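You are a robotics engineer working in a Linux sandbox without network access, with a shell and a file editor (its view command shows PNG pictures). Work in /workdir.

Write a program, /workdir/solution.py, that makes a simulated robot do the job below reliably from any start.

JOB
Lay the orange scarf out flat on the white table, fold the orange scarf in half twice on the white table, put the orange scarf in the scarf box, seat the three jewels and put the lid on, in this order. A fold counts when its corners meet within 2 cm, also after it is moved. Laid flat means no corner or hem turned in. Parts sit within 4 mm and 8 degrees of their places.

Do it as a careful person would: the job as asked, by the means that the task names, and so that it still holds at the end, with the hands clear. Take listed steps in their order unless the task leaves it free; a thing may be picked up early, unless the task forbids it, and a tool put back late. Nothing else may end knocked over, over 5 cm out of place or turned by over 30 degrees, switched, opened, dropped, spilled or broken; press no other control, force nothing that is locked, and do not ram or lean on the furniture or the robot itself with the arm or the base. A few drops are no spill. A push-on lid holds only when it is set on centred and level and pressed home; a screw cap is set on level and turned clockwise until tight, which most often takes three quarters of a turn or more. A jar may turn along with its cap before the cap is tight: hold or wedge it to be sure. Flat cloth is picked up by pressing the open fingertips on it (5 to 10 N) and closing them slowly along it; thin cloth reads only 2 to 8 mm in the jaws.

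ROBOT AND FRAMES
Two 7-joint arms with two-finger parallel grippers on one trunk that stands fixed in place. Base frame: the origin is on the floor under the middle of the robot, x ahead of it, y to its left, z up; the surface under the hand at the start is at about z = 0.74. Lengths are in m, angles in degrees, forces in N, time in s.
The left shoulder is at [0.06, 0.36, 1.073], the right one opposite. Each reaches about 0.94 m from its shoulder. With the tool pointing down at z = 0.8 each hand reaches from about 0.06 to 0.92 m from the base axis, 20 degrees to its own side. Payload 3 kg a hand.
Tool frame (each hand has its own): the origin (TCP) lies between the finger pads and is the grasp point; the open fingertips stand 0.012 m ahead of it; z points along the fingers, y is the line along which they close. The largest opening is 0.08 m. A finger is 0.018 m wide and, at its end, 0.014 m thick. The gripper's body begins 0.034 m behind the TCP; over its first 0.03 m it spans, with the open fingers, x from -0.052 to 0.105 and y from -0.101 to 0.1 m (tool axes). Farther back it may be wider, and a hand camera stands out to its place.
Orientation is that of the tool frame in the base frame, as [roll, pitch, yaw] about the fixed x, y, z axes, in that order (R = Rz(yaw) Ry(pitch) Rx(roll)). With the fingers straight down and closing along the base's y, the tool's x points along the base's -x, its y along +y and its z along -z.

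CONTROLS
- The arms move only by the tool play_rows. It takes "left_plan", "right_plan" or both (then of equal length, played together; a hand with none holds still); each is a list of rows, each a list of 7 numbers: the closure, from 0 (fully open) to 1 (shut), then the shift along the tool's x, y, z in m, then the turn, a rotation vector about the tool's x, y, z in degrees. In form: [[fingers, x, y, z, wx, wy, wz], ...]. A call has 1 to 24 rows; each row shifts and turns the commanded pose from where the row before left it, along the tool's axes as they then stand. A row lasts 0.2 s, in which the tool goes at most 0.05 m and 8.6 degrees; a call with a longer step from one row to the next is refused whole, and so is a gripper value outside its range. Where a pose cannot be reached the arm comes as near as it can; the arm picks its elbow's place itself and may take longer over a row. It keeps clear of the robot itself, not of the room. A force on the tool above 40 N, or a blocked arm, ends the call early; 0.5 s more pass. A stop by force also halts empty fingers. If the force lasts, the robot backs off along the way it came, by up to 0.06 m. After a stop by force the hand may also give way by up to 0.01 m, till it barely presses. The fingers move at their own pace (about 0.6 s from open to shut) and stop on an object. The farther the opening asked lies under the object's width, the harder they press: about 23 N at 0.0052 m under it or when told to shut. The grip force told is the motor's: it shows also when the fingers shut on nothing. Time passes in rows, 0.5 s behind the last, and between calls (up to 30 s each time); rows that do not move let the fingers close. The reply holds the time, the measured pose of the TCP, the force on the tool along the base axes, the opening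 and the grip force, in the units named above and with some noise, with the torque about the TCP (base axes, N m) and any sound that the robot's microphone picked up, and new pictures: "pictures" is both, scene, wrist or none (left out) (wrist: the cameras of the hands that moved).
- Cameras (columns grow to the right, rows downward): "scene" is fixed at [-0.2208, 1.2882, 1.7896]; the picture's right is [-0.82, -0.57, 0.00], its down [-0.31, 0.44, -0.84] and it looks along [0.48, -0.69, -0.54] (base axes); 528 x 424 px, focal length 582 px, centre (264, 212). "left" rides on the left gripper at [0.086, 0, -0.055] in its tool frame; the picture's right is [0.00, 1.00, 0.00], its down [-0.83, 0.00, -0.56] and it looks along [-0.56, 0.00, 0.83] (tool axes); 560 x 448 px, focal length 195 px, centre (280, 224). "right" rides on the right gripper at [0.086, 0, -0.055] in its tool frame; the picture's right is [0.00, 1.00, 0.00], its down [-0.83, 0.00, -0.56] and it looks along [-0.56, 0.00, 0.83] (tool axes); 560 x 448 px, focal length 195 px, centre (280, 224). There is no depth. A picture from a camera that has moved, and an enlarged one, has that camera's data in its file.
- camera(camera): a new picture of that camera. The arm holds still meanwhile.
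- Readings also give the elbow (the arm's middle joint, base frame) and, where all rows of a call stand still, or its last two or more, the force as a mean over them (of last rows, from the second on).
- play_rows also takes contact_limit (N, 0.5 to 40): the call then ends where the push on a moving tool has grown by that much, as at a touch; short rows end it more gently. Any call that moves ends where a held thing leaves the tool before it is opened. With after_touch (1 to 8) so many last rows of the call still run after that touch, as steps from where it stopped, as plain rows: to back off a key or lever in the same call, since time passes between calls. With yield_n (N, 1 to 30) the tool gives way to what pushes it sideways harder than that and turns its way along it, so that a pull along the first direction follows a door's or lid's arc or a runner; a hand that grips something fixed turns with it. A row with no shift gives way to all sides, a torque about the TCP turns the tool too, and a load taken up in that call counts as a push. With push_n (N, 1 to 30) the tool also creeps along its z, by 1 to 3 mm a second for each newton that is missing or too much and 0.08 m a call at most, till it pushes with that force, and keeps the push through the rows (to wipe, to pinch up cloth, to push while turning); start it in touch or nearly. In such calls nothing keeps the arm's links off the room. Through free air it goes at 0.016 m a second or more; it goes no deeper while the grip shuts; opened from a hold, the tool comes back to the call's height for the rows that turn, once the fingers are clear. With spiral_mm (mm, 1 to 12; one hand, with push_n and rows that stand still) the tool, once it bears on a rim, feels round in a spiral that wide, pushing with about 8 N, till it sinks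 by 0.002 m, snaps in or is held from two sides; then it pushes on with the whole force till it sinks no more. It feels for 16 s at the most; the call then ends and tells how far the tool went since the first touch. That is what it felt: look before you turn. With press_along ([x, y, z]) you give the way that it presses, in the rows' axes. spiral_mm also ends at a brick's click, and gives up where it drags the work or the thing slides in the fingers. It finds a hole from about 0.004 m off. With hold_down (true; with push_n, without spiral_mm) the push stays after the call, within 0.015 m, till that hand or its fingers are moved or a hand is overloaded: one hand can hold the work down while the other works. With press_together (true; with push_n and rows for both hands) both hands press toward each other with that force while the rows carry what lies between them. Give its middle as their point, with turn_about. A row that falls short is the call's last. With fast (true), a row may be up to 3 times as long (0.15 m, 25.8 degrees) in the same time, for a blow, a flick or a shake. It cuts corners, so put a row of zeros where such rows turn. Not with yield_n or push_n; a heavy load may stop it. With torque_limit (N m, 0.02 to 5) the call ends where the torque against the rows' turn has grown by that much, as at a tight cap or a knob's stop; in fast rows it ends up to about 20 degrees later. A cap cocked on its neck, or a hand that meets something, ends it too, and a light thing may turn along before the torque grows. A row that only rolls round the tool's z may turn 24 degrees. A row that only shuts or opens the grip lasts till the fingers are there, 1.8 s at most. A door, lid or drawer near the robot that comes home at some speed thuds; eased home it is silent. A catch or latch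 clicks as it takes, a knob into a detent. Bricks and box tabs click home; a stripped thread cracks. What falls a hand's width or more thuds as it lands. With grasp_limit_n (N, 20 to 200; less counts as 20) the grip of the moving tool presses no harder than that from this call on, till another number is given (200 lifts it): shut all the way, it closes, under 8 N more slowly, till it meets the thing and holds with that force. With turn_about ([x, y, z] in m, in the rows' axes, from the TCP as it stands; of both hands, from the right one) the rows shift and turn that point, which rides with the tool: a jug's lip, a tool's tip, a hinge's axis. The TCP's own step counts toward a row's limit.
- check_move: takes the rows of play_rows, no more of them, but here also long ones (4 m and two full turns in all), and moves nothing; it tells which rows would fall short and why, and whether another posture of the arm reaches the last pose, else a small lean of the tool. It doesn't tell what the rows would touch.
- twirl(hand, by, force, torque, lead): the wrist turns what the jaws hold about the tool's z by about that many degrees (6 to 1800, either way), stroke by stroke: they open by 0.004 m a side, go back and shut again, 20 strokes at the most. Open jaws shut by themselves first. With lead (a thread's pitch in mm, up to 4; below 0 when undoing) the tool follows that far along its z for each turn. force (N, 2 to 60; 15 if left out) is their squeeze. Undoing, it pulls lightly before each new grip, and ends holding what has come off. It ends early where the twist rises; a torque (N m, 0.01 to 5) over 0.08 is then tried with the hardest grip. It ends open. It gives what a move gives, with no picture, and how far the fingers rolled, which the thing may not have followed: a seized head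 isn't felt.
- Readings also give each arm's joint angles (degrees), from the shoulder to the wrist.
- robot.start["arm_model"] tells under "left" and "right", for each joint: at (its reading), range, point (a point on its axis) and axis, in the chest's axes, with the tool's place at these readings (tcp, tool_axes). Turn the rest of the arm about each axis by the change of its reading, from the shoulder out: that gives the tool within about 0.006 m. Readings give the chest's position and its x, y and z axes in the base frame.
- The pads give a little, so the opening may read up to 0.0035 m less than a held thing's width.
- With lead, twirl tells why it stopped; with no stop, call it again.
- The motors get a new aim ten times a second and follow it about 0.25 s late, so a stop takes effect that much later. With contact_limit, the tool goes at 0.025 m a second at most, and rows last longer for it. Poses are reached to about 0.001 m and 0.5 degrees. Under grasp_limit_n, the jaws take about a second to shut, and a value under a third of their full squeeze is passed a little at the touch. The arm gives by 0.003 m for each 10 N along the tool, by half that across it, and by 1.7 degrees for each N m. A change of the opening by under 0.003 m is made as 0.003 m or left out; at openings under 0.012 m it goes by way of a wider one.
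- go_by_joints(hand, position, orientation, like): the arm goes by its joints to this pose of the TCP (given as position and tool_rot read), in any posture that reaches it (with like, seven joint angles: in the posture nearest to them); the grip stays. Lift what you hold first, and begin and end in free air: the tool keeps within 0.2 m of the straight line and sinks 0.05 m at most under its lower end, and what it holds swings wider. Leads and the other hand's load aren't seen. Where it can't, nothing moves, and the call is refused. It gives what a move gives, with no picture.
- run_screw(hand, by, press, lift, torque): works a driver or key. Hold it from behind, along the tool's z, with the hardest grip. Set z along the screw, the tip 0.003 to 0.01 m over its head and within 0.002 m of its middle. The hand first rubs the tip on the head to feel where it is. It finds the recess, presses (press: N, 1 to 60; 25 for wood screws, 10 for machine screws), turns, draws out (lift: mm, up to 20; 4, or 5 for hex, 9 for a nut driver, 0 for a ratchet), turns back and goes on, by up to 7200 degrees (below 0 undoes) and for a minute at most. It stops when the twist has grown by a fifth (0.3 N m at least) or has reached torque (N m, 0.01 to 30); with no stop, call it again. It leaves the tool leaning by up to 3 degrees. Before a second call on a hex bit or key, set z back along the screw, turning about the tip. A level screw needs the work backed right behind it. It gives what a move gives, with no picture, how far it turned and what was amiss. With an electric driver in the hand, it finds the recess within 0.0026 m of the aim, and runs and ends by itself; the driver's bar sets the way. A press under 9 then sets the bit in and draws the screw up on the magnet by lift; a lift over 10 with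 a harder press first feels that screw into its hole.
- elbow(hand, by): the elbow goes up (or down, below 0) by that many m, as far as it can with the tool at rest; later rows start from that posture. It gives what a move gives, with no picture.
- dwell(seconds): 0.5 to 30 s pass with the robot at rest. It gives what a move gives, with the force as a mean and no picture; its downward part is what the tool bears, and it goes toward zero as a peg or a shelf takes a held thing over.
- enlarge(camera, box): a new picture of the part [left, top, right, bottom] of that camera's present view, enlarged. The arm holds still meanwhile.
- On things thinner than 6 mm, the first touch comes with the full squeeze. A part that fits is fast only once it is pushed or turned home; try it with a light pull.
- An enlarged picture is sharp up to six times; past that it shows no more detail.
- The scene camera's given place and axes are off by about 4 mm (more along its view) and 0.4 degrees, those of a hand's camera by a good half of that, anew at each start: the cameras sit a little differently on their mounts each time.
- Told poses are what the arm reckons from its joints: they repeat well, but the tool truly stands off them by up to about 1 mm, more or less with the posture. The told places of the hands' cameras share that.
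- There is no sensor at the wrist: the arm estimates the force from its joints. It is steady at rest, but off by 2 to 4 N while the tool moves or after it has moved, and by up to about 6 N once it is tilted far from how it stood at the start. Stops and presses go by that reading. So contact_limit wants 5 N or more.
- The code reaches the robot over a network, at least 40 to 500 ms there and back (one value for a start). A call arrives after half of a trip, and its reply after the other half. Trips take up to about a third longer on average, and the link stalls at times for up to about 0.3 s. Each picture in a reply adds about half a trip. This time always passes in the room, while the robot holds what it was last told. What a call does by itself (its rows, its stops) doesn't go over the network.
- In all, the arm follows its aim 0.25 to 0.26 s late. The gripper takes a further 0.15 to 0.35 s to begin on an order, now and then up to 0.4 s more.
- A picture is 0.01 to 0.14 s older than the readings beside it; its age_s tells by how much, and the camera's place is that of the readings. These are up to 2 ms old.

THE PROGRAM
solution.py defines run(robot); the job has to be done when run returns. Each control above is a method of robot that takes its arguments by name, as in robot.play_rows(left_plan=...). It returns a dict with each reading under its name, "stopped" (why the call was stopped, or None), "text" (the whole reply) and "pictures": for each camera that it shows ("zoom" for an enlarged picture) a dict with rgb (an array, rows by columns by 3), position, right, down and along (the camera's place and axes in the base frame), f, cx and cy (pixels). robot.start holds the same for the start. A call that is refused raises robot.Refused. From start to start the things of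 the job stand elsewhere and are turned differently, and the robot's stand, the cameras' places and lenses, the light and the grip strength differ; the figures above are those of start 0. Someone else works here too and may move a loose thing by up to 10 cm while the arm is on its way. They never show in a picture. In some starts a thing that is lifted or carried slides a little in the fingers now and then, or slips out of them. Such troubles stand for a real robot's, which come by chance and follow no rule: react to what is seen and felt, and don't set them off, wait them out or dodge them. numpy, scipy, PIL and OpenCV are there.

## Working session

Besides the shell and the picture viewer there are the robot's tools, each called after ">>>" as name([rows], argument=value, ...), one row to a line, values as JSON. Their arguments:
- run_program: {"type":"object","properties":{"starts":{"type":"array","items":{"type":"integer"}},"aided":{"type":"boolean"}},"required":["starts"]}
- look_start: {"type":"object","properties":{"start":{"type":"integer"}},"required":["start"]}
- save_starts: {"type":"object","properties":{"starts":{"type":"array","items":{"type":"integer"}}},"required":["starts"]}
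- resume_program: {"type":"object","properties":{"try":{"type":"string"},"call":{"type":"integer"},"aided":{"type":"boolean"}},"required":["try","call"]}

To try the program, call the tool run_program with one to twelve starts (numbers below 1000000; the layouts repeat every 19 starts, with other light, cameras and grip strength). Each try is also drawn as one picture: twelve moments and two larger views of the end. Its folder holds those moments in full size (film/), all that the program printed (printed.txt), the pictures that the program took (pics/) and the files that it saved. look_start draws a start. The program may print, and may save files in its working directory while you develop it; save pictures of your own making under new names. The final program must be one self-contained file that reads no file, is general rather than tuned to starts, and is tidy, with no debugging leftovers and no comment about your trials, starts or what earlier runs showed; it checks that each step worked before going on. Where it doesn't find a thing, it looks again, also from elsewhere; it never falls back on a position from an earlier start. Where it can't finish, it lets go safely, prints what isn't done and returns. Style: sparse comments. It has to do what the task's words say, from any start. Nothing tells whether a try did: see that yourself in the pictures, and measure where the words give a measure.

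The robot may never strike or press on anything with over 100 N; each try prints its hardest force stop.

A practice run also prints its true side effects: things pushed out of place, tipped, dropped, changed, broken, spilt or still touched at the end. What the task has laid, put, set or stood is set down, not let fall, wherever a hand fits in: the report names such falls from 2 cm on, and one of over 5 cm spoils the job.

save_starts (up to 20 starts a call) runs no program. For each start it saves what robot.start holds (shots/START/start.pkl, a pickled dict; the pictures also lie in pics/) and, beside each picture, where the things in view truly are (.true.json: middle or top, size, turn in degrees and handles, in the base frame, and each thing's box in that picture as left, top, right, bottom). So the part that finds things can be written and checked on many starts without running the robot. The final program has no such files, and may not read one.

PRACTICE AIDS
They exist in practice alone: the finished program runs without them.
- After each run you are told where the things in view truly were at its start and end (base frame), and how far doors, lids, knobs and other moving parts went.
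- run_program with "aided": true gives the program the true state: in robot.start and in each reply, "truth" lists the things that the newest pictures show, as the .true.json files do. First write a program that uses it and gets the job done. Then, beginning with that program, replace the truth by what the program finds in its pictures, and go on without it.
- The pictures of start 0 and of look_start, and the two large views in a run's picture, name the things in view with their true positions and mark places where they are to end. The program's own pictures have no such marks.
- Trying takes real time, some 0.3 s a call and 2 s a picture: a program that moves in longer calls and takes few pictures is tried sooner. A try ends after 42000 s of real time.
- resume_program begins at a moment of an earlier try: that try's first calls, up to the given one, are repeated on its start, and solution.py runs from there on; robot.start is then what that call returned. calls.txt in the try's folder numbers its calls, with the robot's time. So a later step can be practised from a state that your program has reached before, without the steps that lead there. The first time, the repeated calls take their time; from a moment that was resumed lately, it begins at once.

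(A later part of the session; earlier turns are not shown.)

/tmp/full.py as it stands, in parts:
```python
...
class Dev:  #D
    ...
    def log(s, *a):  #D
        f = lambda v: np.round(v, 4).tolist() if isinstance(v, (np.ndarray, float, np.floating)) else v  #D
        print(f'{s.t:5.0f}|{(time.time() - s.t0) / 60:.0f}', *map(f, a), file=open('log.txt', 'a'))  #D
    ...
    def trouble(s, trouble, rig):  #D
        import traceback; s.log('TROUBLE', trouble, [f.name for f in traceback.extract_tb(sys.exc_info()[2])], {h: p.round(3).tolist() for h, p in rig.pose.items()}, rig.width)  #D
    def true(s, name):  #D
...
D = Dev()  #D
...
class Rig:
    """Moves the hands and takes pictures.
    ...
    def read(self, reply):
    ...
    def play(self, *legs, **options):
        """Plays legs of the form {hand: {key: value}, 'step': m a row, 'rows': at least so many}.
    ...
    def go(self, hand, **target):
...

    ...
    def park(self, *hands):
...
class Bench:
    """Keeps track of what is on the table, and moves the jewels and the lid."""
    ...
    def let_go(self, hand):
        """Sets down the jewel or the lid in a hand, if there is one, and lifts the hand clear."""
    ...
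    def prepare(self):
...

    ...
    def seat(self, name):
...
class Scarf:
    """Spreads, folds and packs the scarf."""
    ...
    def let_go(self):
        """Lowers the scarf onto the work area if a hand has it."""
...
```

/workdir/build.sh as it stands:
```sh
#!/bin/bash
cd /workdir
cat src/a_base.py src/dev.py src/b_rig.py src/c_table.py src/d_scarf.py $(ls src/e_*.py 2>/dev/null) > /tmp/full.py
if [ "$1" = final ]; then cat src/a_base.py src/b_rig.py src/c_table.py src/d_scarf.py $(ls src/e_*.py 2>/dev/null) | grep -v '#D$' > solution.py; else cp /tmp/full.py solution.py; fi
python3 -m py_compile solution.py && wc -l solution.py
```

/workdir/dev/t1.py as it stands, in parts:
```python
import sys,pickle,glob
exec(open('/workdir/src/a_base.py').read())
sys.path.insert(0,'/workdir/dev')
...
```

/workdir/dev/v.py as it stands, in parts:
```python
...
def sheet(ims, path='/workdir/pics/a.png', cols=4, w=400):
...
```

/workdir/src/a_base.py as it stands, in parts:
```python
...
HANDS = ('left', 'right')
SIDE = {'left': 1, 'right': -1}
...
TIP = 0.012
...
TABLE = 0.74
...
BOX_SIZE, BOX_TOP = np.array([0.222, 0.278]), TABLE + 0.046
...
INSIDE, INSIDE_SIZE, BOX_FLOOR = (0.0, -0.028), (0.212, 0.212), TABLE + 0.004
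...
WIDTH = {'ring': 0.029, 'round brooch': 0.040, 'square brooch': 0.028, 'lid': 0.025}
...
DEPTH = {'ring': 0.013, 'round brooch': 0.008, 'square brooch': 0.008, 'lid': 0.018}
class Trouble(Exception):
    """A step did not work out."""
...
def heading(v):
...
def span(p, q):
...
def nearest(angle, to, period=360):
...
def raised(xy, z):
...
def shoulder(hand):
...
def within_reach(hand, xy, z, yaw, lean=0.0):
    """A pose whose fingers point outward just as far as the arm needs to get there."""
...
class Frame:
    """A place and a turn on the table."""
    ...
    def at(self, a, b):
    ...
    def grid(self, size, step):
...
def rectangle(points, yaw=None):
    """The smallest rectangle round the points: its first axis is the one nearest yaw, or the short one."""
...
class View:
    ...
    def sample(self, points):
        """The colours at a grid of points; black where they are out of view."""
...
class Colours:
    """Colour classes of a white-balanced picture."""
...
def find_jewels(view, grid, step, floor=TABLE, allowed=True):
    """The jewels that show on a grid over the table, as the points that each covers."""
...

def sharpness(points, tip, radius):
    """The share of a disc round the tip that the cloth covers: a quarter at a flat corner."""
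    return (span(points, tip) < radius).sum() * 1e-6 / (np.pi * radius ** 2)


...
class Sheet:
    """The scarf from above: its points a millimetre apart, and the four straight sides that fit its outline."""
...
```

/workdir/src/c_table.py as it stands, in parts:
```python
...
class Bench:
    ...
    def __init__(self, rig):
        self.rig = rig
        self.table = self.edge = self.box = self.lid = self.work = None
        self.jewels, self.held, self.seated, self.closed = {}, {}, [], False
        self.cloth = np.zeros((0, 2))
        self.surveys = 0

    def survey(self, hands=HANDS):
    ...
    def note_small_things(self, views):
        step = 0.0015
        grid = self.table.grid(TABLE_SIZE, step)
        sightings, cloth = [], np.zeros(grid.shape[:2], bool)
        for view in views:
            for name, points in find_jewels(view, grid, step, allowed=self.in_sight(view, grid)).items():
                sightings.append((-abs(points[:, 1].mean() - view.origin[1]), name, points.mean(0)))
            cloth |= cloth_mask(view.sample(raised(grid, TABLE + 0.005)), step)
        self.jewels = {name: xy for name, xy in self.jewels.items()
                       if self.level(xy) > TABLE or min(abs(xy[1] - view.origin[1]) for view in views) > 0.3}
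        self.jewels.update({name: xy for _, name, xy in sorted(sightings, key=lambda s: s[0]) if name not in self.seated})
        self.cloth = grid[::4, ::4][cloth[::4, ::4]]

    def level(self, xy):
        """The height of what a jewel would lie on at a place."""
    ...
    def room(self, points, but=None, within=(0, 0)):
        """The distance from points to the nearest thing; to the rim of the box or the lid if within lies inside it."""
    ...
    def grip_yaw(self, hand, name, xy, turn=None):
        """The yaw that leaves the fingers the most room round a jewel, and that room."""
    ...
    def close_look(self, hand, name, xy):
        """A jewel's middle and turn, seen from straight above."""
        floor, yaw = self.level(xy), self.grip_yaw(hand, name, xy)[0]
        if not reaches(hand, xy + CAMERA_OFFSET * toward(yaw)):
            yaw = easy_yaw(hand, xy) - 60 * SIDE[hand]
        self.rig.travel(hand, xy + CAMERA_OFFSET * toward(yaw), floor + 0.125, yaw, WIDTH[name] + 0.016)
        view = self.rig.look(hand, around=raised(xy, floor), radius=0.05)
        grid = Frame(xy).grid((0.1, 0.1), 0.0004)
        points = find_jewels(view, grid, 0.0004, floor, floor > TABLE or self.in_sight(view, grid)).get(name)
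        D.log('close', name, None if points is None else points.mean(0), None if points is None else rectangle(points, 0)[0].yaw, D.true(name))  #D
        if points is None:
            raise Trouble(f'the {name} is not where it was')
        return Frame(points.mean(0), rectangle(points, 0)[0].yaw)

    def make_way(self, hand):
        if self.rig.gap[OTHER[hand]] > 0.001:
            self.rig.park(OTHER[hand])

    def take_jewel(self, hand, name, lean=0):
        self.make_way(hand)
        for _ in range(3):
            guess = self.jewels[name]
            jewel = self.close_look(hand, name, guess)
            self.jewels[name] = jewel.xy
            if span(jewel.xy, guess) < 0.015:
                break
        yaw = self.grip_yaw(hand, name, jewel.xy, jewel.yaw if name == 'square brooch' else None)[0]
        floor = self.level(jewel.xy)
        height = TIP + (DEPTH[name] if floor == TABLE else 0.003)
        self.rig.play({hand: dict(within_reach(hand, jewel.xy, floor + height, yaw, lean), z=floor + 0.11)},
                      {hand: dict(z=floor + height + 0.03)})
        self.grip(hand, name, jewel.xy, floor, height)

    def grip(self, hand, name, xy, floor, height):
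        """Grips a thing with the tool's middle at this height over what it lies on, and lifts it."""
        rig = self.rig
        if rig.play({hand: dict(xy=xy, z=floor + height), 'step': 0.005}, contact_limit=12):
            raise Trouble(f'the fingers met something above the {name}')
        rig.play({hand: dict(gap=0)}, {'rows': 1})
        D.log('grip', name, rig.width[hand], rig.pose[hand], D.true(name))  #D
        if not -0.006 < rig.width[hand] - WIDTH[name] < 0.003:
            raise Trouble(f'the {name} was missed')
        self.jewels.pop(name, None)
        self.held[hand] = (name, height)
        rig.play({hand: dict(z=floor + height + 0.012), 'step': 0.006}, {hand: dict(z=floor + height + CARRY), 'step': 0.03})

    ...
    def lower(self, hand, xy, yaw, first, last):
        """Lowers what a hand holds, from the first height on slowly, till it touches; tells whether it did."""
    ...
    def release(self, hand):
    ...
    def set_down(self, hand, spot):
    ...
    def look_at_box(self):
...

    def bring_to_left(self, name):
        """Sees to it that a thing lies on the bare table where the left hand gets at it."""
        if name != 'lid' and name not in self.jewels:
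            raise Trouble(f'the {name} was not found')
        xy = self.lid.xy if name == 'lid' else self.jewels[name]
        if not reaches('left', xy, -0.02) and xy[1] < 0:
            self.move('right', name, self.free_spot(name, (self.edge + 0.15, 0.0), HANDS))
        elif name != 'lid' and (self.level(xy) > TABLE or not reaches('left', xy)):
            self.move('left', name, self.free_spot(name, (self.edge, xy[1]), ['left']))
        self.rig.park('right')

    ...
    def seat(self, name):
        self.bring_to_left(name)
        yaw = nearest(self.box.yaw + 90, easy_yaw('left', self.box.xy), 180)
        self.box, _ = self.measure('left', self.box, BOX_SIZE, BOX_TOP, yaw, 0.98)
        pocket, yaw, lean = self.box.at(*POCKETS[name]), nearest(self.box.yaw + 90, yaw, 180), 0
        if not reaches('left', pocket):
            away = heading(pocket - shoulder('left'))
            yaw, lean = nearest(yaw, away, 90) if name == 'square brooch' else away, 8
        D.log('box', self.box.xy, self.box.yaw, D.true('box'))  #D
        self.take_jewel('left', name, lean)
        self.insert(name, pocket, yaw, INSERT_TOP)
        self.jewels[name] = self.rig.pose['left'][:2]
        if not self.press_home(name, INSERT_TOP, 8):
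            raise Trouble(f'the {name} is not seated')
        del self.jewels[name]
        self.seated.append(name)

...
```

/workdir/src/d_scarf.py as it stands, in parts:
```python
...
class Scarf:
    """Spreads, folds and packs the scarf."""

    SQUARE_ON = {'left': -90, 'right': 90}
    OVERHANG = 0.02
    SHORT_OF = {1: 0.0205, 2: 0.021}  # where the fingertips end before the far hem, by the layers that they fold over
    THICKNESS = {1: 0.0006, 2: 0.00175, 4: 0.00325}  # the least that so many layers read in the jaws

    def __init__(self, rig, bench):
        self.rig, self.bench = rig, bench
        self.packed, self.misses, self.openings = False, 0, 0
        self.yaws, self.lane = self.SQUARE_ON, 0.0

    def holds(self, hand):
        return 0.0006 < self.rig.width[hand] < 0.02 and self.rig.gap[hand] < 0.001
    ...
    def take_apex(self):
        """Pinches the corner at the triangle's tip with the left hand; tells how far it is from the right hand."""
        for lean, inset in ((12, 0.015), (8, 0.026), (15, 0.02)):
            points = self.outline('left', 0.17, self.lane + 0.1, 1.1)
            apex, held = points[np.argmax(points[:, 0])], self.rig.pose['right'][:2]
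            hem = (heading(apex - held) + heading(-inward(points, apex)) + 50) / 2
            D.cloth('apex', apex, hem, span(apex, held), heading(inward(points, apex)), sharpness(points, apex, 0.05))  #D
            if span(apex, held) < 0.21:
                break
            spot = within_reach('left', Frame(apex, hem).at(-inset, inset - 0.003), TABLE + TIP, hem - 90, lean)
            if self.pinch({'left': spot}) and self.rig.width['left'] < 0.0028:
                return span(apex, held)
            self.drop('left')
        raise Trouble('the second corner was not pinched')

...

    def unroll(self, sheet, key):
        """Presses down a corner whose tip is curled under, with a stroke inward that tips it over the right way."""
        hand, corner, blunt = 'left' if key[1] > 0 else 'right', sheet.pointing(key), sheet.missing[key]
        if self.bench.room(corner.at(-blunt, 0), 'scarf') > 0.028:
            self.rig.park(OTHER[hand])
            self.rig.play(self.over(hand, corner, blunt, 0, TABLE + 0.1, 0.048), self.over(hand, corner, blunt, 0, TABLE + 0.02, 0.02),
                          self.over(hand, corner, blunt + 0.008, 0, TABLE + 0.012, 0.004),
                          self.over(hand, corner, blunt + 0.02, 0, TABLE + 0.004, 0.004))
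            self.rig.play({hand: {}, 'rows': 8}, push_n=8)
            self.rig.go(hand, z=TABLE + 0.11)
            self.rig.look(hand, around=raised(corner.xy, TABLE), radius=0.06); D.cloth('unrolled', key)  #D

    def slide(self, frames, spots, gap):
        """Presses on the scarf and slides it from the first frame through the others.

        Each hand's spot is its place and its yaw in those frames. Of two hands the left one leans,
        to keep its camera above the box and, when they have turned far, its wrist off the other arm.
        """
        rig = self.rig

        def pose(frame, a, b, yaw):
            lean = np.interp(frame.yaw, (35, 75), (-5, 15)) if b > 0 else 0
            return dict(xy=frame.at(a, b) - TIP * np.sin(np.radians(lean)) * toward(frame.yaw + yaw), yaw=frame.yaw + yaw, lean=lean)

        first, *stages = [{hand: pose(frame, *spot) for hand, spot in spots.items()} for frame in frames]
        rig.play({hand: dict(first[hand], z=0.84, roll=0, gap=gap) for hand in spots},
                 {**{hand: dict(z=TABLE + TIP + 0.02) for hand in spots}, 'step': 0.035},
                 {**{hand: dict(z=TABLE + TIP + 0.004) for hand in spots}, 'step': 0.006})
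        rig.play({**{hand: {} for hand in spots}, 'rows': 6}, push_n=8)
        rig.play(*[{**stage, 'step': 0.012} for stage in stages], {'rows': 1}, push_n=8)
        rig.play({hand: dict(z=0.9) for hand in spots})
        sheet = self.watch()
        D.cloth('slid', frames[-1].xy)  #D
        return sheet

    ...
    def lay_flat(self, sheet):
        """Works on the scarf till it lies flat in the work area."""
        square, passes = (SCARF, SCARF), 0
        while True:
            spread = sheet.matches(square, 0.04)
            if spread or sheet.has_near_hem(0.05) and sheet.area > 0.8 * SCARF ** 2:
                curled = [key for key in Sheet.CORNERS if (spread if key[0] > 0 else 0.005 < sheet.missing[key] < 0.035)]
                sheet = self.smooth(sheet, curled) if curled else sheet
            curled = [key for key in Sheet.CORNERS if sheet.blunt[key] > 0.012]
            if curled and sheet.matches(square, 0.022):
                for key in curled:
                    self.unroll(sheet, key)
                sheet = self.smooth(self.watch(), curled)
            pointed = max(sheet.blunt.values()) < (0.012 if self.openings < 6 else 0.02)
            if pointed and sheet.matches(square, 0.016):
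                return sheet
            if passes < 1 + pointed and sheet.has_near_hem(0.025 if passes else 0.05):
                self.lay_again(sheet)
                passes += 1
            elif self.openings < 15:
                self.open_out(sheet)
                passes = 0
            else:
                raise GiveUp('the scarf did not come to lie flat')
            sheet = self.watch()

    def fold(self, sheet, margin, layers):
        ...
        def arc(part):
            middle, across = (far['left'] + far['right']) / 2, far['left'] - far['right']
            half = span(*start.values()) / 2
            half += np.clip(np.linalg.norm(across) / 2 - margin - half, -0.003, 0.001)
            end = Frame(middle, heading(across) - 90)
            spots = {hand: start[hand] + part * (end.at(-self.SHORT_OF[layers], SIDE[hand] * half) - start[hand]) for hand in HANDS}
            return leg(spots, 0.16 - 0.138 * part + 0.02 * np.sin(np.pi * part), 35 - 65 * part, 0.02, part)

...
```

```bash
cd /workdir; python3 - <<'E'
def sub(s,a,b):
    assert s.count(a)==1,(s.count(a),a)
    return s.replace(a,b)
p='src/a_base.py'; s=open(p).read()
s=sub(s,"def sharpness(points","""def axis_if_lying(view, ring, floor):
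    \"\"\"The yaw of the ring's axis if it lies on its side: it then shows no hole, and is evenly shaded along its axis.\"\"\"
    rgb = view.sample(raised(ring.grid((0.014, 0.014), 0.0004), floor + 0.02))
    if Colours(rgb).gold.mean() < 0.65:
        return None
    return ring.yaw + 90 * (rgb[..., 0].mean(1).std() > rgb[..., 0].mean(0).std())


def sharpness(points""")
open(p,'w').write(s)

p='src/c_table.py'; s=open(p).read()
s=sub(s,"""        self.surveys = 0
""","""        self.surveys, self.ring_axis = 0, None
""")
s=sub(s,"""        self.jewels = {name: xy for name, xy in self.jewels.items()
                       if self.level(xy) > TABLE or min(abs(xy[1] - view.origin[1]) for view in views) > 0.3}
""","")
s=sub(s,"""        if points is None:
            raise Trouble(f'the {name} is not where it was')
        return Frame(points.mean(0), rectangle(points, 0)[0].yaw)
""","""        if points is None:
            del self.jewels[name]
            raise Trouble(f'the {name} is not where it was')
        jewel = Frame(points.mean(0), rectangle(points, 0)[0].yaw)
        if name == 'ring':
            self.ring_axis = axis_if_lying(view, jewel, floor)
        return jewel
""")
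old=s[s.index("    def take_jewel"):s.index("    def grip(self")]
new='''    def locate(self, hand, name):
        self.make_way(hand)
        for _ in range(3):
            guess = self.jewels[name]
            jewel = self.close_look(hand, name, guess)
            self.jewels[name] = jewel.xy
            if span(jewel.xy, guess) < 0.015:
                break
        return jewel

    def take_jewel(self, hand, name, lean=0):
        jewel = self.locate(hand, name)
        lying = name == 'ring' and self.ring_axis is not None
        yaw = self.grip_yaw(hand, name, jewel.xy, jewel.yaw if lying or name == 'square brooch' else None)[0]
        floor = self.level(jewel.xy)
        height = TIP + (0.003 if floor > TABLE else 0.006 if lying else DEPTH[name])
        self.grip_jewel(hand, name, yaw, lean, floor, height)

    def grip_jewel(self, hand, name, yaw, lean, floor, height):
        xy = self.jewels[name]
        self.rig.play({hand: dict(within_reach(hand, xy, floor + height, yaw, lean), z=floor + 0.11)},
                      {hand: dict(z=floor + height + 0.03)})
        self.grip(hand, name, xy, floor, height)

'''
s=sub(s,old,new)
s=sub(s,"""        if not -0.006 < rig.width[hand] - WIDTH[name] < 0.003:""","""        if not -0.007 < rig.width[hand] - WIDTH[name] < 0.003:""")
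s=sub(s,"""    def bring_to_left(self, name):
        \"\"\"Sees to it that a thing lies on the bare table where the left hand gets at it.\"\"\"
        if name != 'lid' and name not in self.jewels:
            raise Trouble(f'the {name} was not found')
""","""    def search_box(self, name):
        view = self.look_at_box()
        points = find_jewels(view, self.box.grid(BOX_SIZE - 0.012, 0.001), 0.001, BOX_FLOOR).get(name)
        if points is None:
            raise Trouble(f'the {name} was not found')
        self.jewels[name] = points.mean(0)

    def stand_ring(self):
        \"\"\"Takes the ring that the left hand holds on its side to an open place, and tips it upright there.\"\"\"
        spots = self.work.grid((0.3, 0.3), 0.015).reshape(-1, 2)
        self.set_down('left', Frame(max(spots, key=lambda xy: min(self.room(xy), 0.17) - 0.2 * span(xy, (0.5, 0.1)))))
        ring = self.locate('left', 'ring')
        if self.ring_axis is not None:
            yaw = nearest(self.ring_axis, heading(ring.xy - shoulder('left')), 180)
            self.grip_jewel('left', 'ring', yaw, 20, TABLE, 0.018)
            self.rig.go('left', lean=-45)
            self.lower('left', ring.xy, yaw, TABLE + 0.028, TABLE + 0.017)
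            self.jewels['ring'] = ring.xy
            self.release('left')

    def bring_to_left(self, name):
        \"\"\"Sees to it that a thing lies on the bare table where the left hand gets at it.\"\"\"
        if name != 'lid' and name not in self.jewels:
            self.search_box(name)
""")
s=sub(s,"""        self.take_jewel('left', name, lean)
""","""        self.take_jewel('left', name, lean)
        if name == 'ring' and self.ring_axis is not None:
            self.stand_ring()
            raise Trouble('the ring lay on its side')
""")
open(p,'w').write(s)

p='src/d_scarf.py'; s=open(p).read()
s=sub(s,"""    SHORT_OF = {1: 0.0205, 2: 0.021}  # where the fingertips end before the far hem, by the layers that they fold over
""","""    # By the layers that are folded over: how far before the far hem each hand's fingertips end, and how far to the left.
    SHORT_OF = {1: {'left': 0.0225, 'right': 0.016}, 2: {'left': 0.022, 'right': 0.022}}
    ASIDE = {1: -0.0045, 2: 0.003}
""")
s=sub(s,"""            spots = {hand: start[hand] + part * (end.at(-self.SHORT_OF[layers], SIDE[hand] * half) - start[hand]) for hand in HANDS}
""","""            goals = {hand: end.at(-self.SHORT_OF[layers][hand], SIDE[hand] * half + self.ASIDE[layers]) for hand in HANDS}
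            spots = {hand: start[hand] + part * (goals[hand] - start[hand]) for hand in HANDS}
""")
s=sub(s,"span(apex, held) < 0.21:","span(apex, held) < 0.222:")
s=sub(s,s[s.index("    def unroll"):s.index("    def slide(self")],"")
s=sub(s,s[s.index("            curled = [key for key in Sheet.CORNERS if sheet.blunt"):s.index("            pointed = max(")],"")
open(p,'w').write(s)
E
ls old | tail -5; ls exp | tail; cat dev/z4.py | head -40; cat dev/lay4.py | head -60
```

```text
src_041
src_047
src_048
src_050
src_050b
e_exp.py
e_exp_044.py
e_lay.py
e_pinch.py
e_probe.py
e_probe2.py
e_z_031.py
state10.pkl
state70.pkl
# z4.py runs: per try, the far-left (top) corner through the stages and the end offsets with heights
import sys,re,glob,numpy as np,pickle
def C(l):
    m=re.search(r' T (\[\[.*?\]\])',l); return np.array(eval(m.group(1))) if m else None
out=[]
for run in sys.argv[1].split(','):
  for d in sorted(glob.glob(f'/workdir/runs/{run}_start*'),key=lambda d:int(d.split('start')[-1])):
    L=open(d+'/log.txt').read().split('\n')
    w=[i for i,l in enumerate(L) if ' way ' in l]
    if not w: continue
    i=w[-1]; way=float(L[i].split(' way ')[1].split()[0])
    pk=[l for l in L[i:] if ' packed ' in l and C(l) is not None]
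    if not pk: continue
    pl=[j for j in range(i) if ' placed ' in L[j]]
    flat=[C(l) for l in L[:pl[-2]] if ' watch ' in l][-1]; m=flat[:,:2].mean(0)
    order=[int(np.argmax((flat[:,:2]-m)@k)) for k in ((1,-1),(-1,-1),(-1,1),(1,1))]
    ws=[l for l in L[pl[-1]:i] if ' watch ' in l]; w1=[l for l in L[pl[-2]:pl[-1]] if ' watch ' in l]
    Z=lambda l:'/'.join('%d'%round((z-.74)*1000) for z in C(l)[order][:,2])
    a=np.radians(way-45); A=np.array([[np.cos(a),np.sin(a),0],[-np.sin(a),np.cos(a),0],[0,0,1]]); p=C(pk[-1])[order]@A.T*1000; p-=p[0]
    f=C(w1[1])[order]*1000; oh=[l.split('overhang ')[1] for l in L[:pl[-2]] if ' overhang ' in l][-1]
    D=np.linalg.norm(p[:,None]-p[None],axis=-1); out.append((run,d[-3:],p))
    print(run,d[-3:],'idx',order[3],'f1',Z(w1[1]),'dx R %.0f L %.0f dy R %.0f L %.0f'%(f[1,0]-f[0,0],f[2,0]-f[3,0],f[1,1]-f[0,1],f[2,1]-f[3,1]),'oh',(np.array(eval(oh))*1000).round().astype(int),'f2',Z(ws[0]),Z(ws[1]),'box',Z(pk[0]),Z(pk[-1]),'| %.0f'%D.max(),np.unravel_index(D.argmax(),(4,4))[0]+1,np.unravel_index(D.argmax(),(4,4))[1]+1,'xy %.0f'%np.linalg.norm(p[:,None,:2]-p[None,:,:2],axis=-1).max())
pickle.dump(out,open('/tmp/z4.pkl','wb'))
# lay4.py runs: corner offsets (mm) of layers 2,3,4(top) from layer 1, along the second (u) and first (v) fold
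import sys,re,glob,numpy as np
def C(l):
    m=re.search(r' T (\[\[.*?\]\])',l); return np.array(eval(m.group(1))) if m else None
R={}
for run in sys.argv[1].split(','):
  for d in sorted(glob.glob(f'/workdir/runs/{run}_start*'),key=lambda d:int(d.split('start')[-1])):
    try: L=open(d+'/log.txt').read().split('\n')
    except FileNotFoundError: continue
    w=[i for i,l in enumerate(L) if ' way ' in l]
    if not w: continue
    i=w[-1]; way=float(L[i].split(' way ')[1].split()[0])
    pk=[l for l in L[i:] if ' packed ' in l and C(l) is not None]
    if not pk: continue
    pl=[j for j in range(i) if ' placed ' in L[j]]
    flat=[C(l) for l in L[:pl[-2]] if ' watch ' in l][-1]; m=flat[:,:2].mean(0)
    order=[int(np.argmax((flat[:,:2]-m)@k)) for k in ((1,-1),(-1,-1),(-1,1),(1,1))]
    ws=[l for l in L[pl[-1]:i] if ' watch ' in l]
    def off(c,diag):
        a=np.radians(diag-45); A=np.array([[np.cos(a),np.sin(a)],[-np.sin(a),np.cos(a)]]); p=c[order][:,:2]@A.T*1000; return p[1:]-p[0]
    st={'fold2':off(C(ws[0]),45),'wiped':off(C(ws[1]),45),'box':off(C(pk[0]),way),'end':off(C(pk[-1]),way)}
    print(d.split('/')[-1].replace('start',''),*[f"{k} "+'/'.join(f'{u:.0f},{v:.0f}' for u,v in o) for k,o in st.items()],sep=' | ')
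    for k,o in st.items(): R.setdefault(k,[]).append(o)
for k,o in R.items(): print(k,'mean',np.mean(o,0).round(1).tolist(),'sd',np.std(o,0).round(1).tolist())
```

```bash
cd /workdir; cat > src/e_probe.py <<'E'
def run(robot):
    rig = Rig(robot); b = Bench(rig); sc = Scarf(rig, b); laid = False
    for _ in range(7):
        try:
            b.prepare()
            if not laid:
                b.bring_to_left('ring'); b.take_jewel('left', 'ring')
                spots = b.work.grid((0.3, 0.3), 0.015).reshape(-1, 2)
                b.set_down('left', Frame(max(spots, key=lambda xy: min(b.room(xy), 0.17) - 0.2 * span(xy, (0.5, 0.1)))))
                ring = b.locate('left', 'ring')
                yaw = heading(ring.xy - shoulder('left')) + (-85, -50, -15, 20, 55, 85)[D.start % 6]
                D.log('probe', ring.xy, yaw, b.room(ring.xy, 'ring'))
                b.grip_jewel('left', 'ring', yaw, -45, TABLE, 0.019)
                rig.go('left', lean=20)
                b.lower('left', ring.xy, yaw, TABLE + 0.03, TABLE + 0.017)
                b.jewels['ring'] = ring.xy; b.release('left'); laid = True
            b.seat('ring')
            D.log('SEATED', D.true('ring')); break
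        except Trouble as trouble:
            D.trouble(trouble, rig); let_go(b, sc)
        except Exception:
            import traceback; D.log('CRASH', traceback.format_exc()); break
    rig.park(*HANDS)
E
./build.sh
```

```text
1660 solution.py
```

>>> run_program(starts=[157,158,159,160,161,162,163,164], aided=true)

```text
start 157: the program ran to its end; ended at 159 s after 90 calls; force stops 0; side effects: none; picture: runs/051_start157/film.png
truly, at the start (base frame, m): orange scarf middle [0.629, -0.106, 0.763], its own corners [[0.613, 0.015, 0.741], [0.693, -0.059, 0.746], [0.597, -0.141, 0.752], [0.646, -0.048, 0.783]], 21% lying open; white table top [0.685, -0.01, 0.74], turned 0.0 degrees; scarf box inside top [0.725, 0.383, 0.744], turned -68.0 degrees; scarf box middle [0.736, 0.357, 0.763], turned -158.0 degrees; scarf box lid middle [0.683, -0.386, 0.761], turned -25.0 degrees; scarf ring middle [0.479, -0.114, 0.752], turned 82.0 degrees; round brooch middle [0.454, -0.557, 0.749], turned -5.0 degrees; square brooch middle [0.468, -0.266, 0.749], turned 56.0 degrees
truly, at the end (base frame, m): orange scarf middle [0.629, -0.106, 0.763], its own corners [[0.613, 0.015, 0.741], [0.693, -0.059, 0.746], [0.597, -0.141, 0.752], [0.646, -0.048, 0.783]], 21% lying open; white table top [0.685, -0.01, 0.74], turned 0.0 degrees; scarf box inside top [0.725, 0.383, 0.744], turned -68.0 degrees; scarf box middle [0.736, 0.357, 0.763], turned -158.0 degrees; scarf box lid middle [0.683, -0.386, 0.761], turned -25.0 degrees; scarf ring middle [0.84, 0.283, 0.768], turned 56.0 degrees; round brooch middle [0.454, -0.557, 0.749], turned -5.0 degrees; square brooch middle [0.468, -0.266, 0.749], turned 56.0 degrees

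start 158: the program ran to its end; ended at 158 s after 92 calls; force stops 0; side effects: none; picture: runs/051_start158/film.png
truly, at the start (base frame, m): orange scarf middle [0.591, 0.027, 0.761], its own corners [[0.593, 0.132, 0.742], [0.668, 0.067, 0.741], [0.482, -0.017, 0.741], [0.601, 0.079, 0.789]], 21% lying open; white table top [0.635, 0.04, 0.74], turned 0.0 degrees; scarf box inside top [0.626, 0.367, 0.744], turned 91.0 degrees; scarf box middle [0.626, 0.395, 0.763], turned 1.0 degrees; scarf box lid middle [0.66, -0.38, 0.761], turned -145.0 degrees; scarf ring middle [0.507, 0.072, 0.752], turned -174.0 degrees; round brooch middle [0.579, -0.145, 0.749], turned 126.0 degrees; square brooch middle [0.471, -0.164, 0.749], turned -178.0 degrees
truly, at the end (base frame, m): orange scarf middle [0.591, 0.027, 0.761], its own corners [[0.593, 0.132, 0.742], [0.668, 0.067, 0.741], [0.482, -0.017, 0.741], [0.601, 0.079, 0.789]], 21% lying open; white table top [0.635, 0.04, 0.74], turned 0.0 degrees; scarf box inside top [0.626, 0.367, 0.744], turned 91.0 degrees; scarf box middle [0.626, 0.395, 0.763], turned 1.0 degrees; scarf box lid middle [0.66, -0.38, 0.761], turned -145.0 degrees; scarf ring middle [0.557, 0.502, 0.768], turned 158.0 degrees; round brooch middle [0.579, -0.145, 0.749], turned 126.0 degrees; square brooch middle [0.471, -0.164, 0.749], turned -178.0 degrees

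start 159: the program ran to its end; ended at 182 s after 100 calls; force stops 0; side effects: none; picture: runs/051_start159/film.png
truly, at the start (base frame, m): orange scarf middle [0.616, 0.0, 0.763], its own corners [[0.624, 0.125, 0.741], [0.702, 0.049, 0.741], [0.566, -0.035, 0.75], [0.618, 0.042, 0.793]], 20% lying open; white table top [0.685, 0.04, 0.74], turned 0.0 degrees; scarf box inside top [0.66, 0.328, 0.744], turned 23.0 degrees; scarf box middle [0.686, 0.339, 0.763], turned -67.0 degrees; scarf box lid middle [0.763, -0.255, 0.761], turned 80.0 degrees; scarf ring middle [0.782, 0.023, 0.752], turned -125.0 degrees; round brooch middle [0.515, -0.177, 0.749], turned -75.0 degrees; square brooch middle [0.475, -0.343, 0.749], turned -76.0 degrees
truly, at the end (base frame, m): orange scarf middle [0.616, 0.0, 0.763], its own corners [[0.624, 0.125, 0.741], [0.702, 0.049, 0.741], [0.566, -0.035, 0.75], [0.618, 0.042, 0.793]], 20% lying open; white table top [0.685, 0.04, 0.74], turned 0.0 degrees; scarf box inside top [0.66, 0.328, 0.744], turned 23.0 degrees; scarf box middle [0.686, 0.339, 0.763], turned -67.0 degrees; scarf box lid middle [0.763, -0.255, 0.761], turned 80.0 degrees; scarf ring middle [0.758, 0.443, 0.768], turned -54.0 degrees; round brooch middle [0.515, -0.177, 0.749], turned -75.0 degrees; square brooch middle [0.475, -0.343, 0.749], turned -76.0 degrees

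start 160: the program ran to its end; ended at 162 s after 90 calls; force stops 0; side effects: none; picture: runs/051_start160/film.png
truly, at the start (base frame, m): orange scarf middle [0.64, 0.104, 0.762], its own corners [[0.628, 0.217, 0.741], [0.707, 0.137, 0.741], [0.609, 0.08, 0.776], [0.607, 0.17, 0.79]], 21% lying open; white table top [0.685, 0.14, 0.74], turned 0.0 degrees; scarf box inside top [0.708, 0.476, 0.744], turned -74.0 degrees; scarf box middle [0.716, 0.449, 0.763], turned -164.0 degrees; scarf box lid middle [0.675, -0.205, 0.761], turned -90.0 degrees; scarf ring middle [0.482, -0.028, 0.752], turned -168.0 degrees; round brooch middle [0.582, -0.357, 0.749], turned -178.0 degrees; square brooch middle [0.463, -0.232, 0.749], turned -35.0 degrees
truly, at the end (base frame, m): orange scarf middle [0.64, 0.104, 0.762], its own corners [[0.628, 0.217, 0.741], [0.707, 0.137, 0.741], [0.609, 0.08, 0.776], [0.607, 0.169, 0.787]], 21% lying open; white table top [0.685, 0.14, 0.74], turned 0.0 degrees; scarf box inside top [0.708, 0.476, 0.744], turned -74.0 degrees; scarf box middle [0.716, 0.449, 0.763], turned -164.0 degrees; scarf box lid middle [0.675, -0.205, 0.761], turned -90.0 degrees; scarf ring middle [0.812, 0.365, 0.768], turned 153.0 degrees; round brooch middle [0.582, -0.357, 0.749], turned -178.0 degrees; square brooch middle [0.463, -0.232, 0.749], turned -35.0 degrees

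start 161: the program ran to its end; ended at 345 s after 188 calls; force stops 0; side effects: none; picture: runs/051_start161/film.png
truly, at the start (base frame, m): orange scarf middle [0.586, 0.075, 0.762], its own corners [[0.602, 0.199, 0.741], [0.679, 0.111, 0.741], [0.544, 0.047, 0.765], [0.608, 0.141, 0.78]], 19% lying open; scarf box inside top [0.599, 0.387, 0.744], turned 5.0 degrees; scarf box middle [0.626, 0.389, 0.763], turned -85.0 degrees; scarf box lid middle [0.661, -0.293, 0.761], turned 94.0 degrees; scarf ring middle [0.509, 0.12, 0.752], turned -118.0 degrees; round brooch middle [0.478, -0.457, 0.749], turned -90.0 degrees; square brooch middle [0.647, 0.023, 0.749], turned 83.0 degrees
truly, at the end (base frame, m): orange scarf middle [0.586, 0.075, 0.762], its own corners [[0.602, 0.199, 0.741], [0.679, 0.111, 0.741], [0.544, 0.047, 0.765], [0.608, 0.141, 0.78]], 19% lying open; scarf box inside top [0.599, 0.388, 0.744], turned 5.0 degrees; scarf box middle [0.627, 0.39, 0.763], turned -85.0 degrees; scarf box lid middle [0.661, -0.293, 0.761], turned 94.0 degrees; scarf ring middle [0.728, 0.468, 0.768], turned -41.0 degrees; round brooch middle [0.478, -0.457, 0.749], turned -90.0 degrees; square brooch middle [0.647, 0.023, 0.749], turned 83.0 degrees

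start 162: the program ran to its end; ended at 155 s after 90 calls; force stops 0; side effects: none; picture: runs/051_start162/film.png
truly, at the start (base frame, m): orange scarf middle [0.601, -0.034, 0.759], its own corners [[0.602, 0.106, 0.741], [0.679, 0.024, 0.741], [0.535, -0.069, 0.743], [0.608, 0.03, 0.794]], 21% lying open; white table top [0.635, 0.04, 0.74], turned 0.0 degrees; scarf box inside top [0.737, 0.391, 0.744], turned 117.0 degrees; scarf box middle [0.725, 0.416, 0.763], turned 27.0 degrees; scarf box lid middle [0.684, -0.374, 0.761], turned -30.0 degrees; scarf ring middle [0.432, -0.225, 0.752], turned 99.0 degrees; round brooch middle [0.475, -0.143, 0.749], turned 83.0 degrees; square brooch middle [0.445, -0.373, 0.749], turned -102.0 degrees; leaflet middle [1.007, 0.04, 0.923], turned -90.0 degrees
truly, at the end (base frame, m): orange scarf middle [0.601, -0.034, 0.759], its own corners [[0.602, 0.106, 0.741], [0.679, 0.024, 0.741], [0.535, -0.069, 0.743], [0.608, 0.03, 0.794]], 21% lying open; white table top [0.635, 0.04, 0.74], turned 0.0 degrees; scarf box inside top [0.737, 0.391, 0.744], turned 117.0 degrees; scarf box middle [0.725, 0.416, 0.763], turned 27.0 degrees; scarf box lid middle [0.684, -0.374, 0.761], turned -30.0 degrees; scarf ring middle [0.615, 0.482, 0.768], turned 72.0 degrees; round brooch middle [0.475, -0.143, 0.749], turned 83.0 degrees; square brooch middle [0.445, -0.373, 0.749], turned -102.0 degrees

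start 163: the program ran to its end; ended at 165 s after 90 calls; force stops 0; side effects: none; picture: runs/051_start163/film.png
truly, at the start (base frame, m): orange scarf middle [0.616, 0.0, 0.763], its own corners [[0.624, 0.125, 0.741], [0.702, 0.049, 0.741], [0.566, -0.035, 0.75], [0.618, 0.042, 0.793]], 20% lying open; white table top [0.685, 0.04, 0.74], turned 0.0 degrees; scarf box inside top [0.755, 0.299, 0.744], turned 159.0 degrees; scarf box middle [0.729, 0.309, 0.763], turned 69.0 degrees; scarf box lid middle [0.637, -0.392, 0.761], turned 172.0 degrees; scarf ring middle [0.507, -0.147, 0.752], turned -154.0 degrees; round brooch middle [0.461, -0.45, 0.749], turned -79.0 degrees; square brooch middle [0.46, -0.202, 0.749], turned 79.0 degrees
truly, at the end (base frame, m): orange scarf middle [0.615, 0.0, 0.762], its own corners [[0.624, 0.125, 0.741], [0.702, 0.049, 0.741], [0.566, -0.035, 0.75], [0.618, 0.042, 0.788]], 21% lying open; white table top [0.685, 0.04, 0.74], turned 0.0 degrees; scarf box inside top [0.755, 0.299, 0.744], turned 159.0 degrees; scarf box middle [0.729, 0.309, 0.763], turned 69.0 degrees; scarf box lid middle [0.637, -0.392, 0.761], turned 172.0 degrees; scarf ring middle [0.604, 0.284, 0.768], turned -132.0 degrees; round brooch middle [0.461, -0.45, 0.749], turned -79.0 degrees; square brooch middle [0.46, -0.202, 0.749], turned 79.0 degrees

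start 164: the program ran to its end; ended at 498 s after 253 calls; force stops 0; side effects: none; picture: runs/051_start164/film.png
truly, at the start (base frame, m): orange scarf middle [0.566, -0.1, 0.763], its own corners [[0.574, 0.025, 0.741], [0.652, -0.051, 0.741], [0.516, -0.135, 0.75], [0.568, -0.058, 0.793]], 20% lying open; white table top [0.635, -0.06, 0.74], turned 0.0 degrees; scarf box inside top [0.659, 0.209, 0.744], turned 11.0 degrees; scarf box middle [0.686, 0.214, 0.763], turned -79.0 degrees; scarf box lid middle [0.688, -0.461, 0.761], turned -30.0 degrees; scarf ring middle [0.459, -0.026, 0.752], turned 102.0 degrees; round brooch middle [0.44, -0.128, 0.749], turned 3.0 degrees; square brooch middle [0.425, -0.219, 0.749], turned -38.0 degrees
truly, at the end (base frame, m): orange scarf middle [0.566, -0.1, 0.763], its own corners [[0.574, 0.025, 0.741], [0.652, -0.051, 0.741], [0.516, -0.135, 0.75], [0.568, -0.058, 0.793]], 20% lying open; white table top [0.635, -0.06, 0.74], turned 0.0 degrees; scarf box inside top [0.659, 0.209, 0.744], turned 11.0 degrees; scarf box middle [0.686, 0.214, 0.763], turned -79.0 degrees; scarf box lid middle [0.688, -0.461, 0.761], turned -30.0 degrees; scarf ring middle [0.45, 0.001, 0.753], turned 34.0 degrees; round brooch middle [0.44, -0.128, 0.749], turned 3.0 degrees; square brooch middle [0.425, -0.219, 0.749], turned -38.0 degrees
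```

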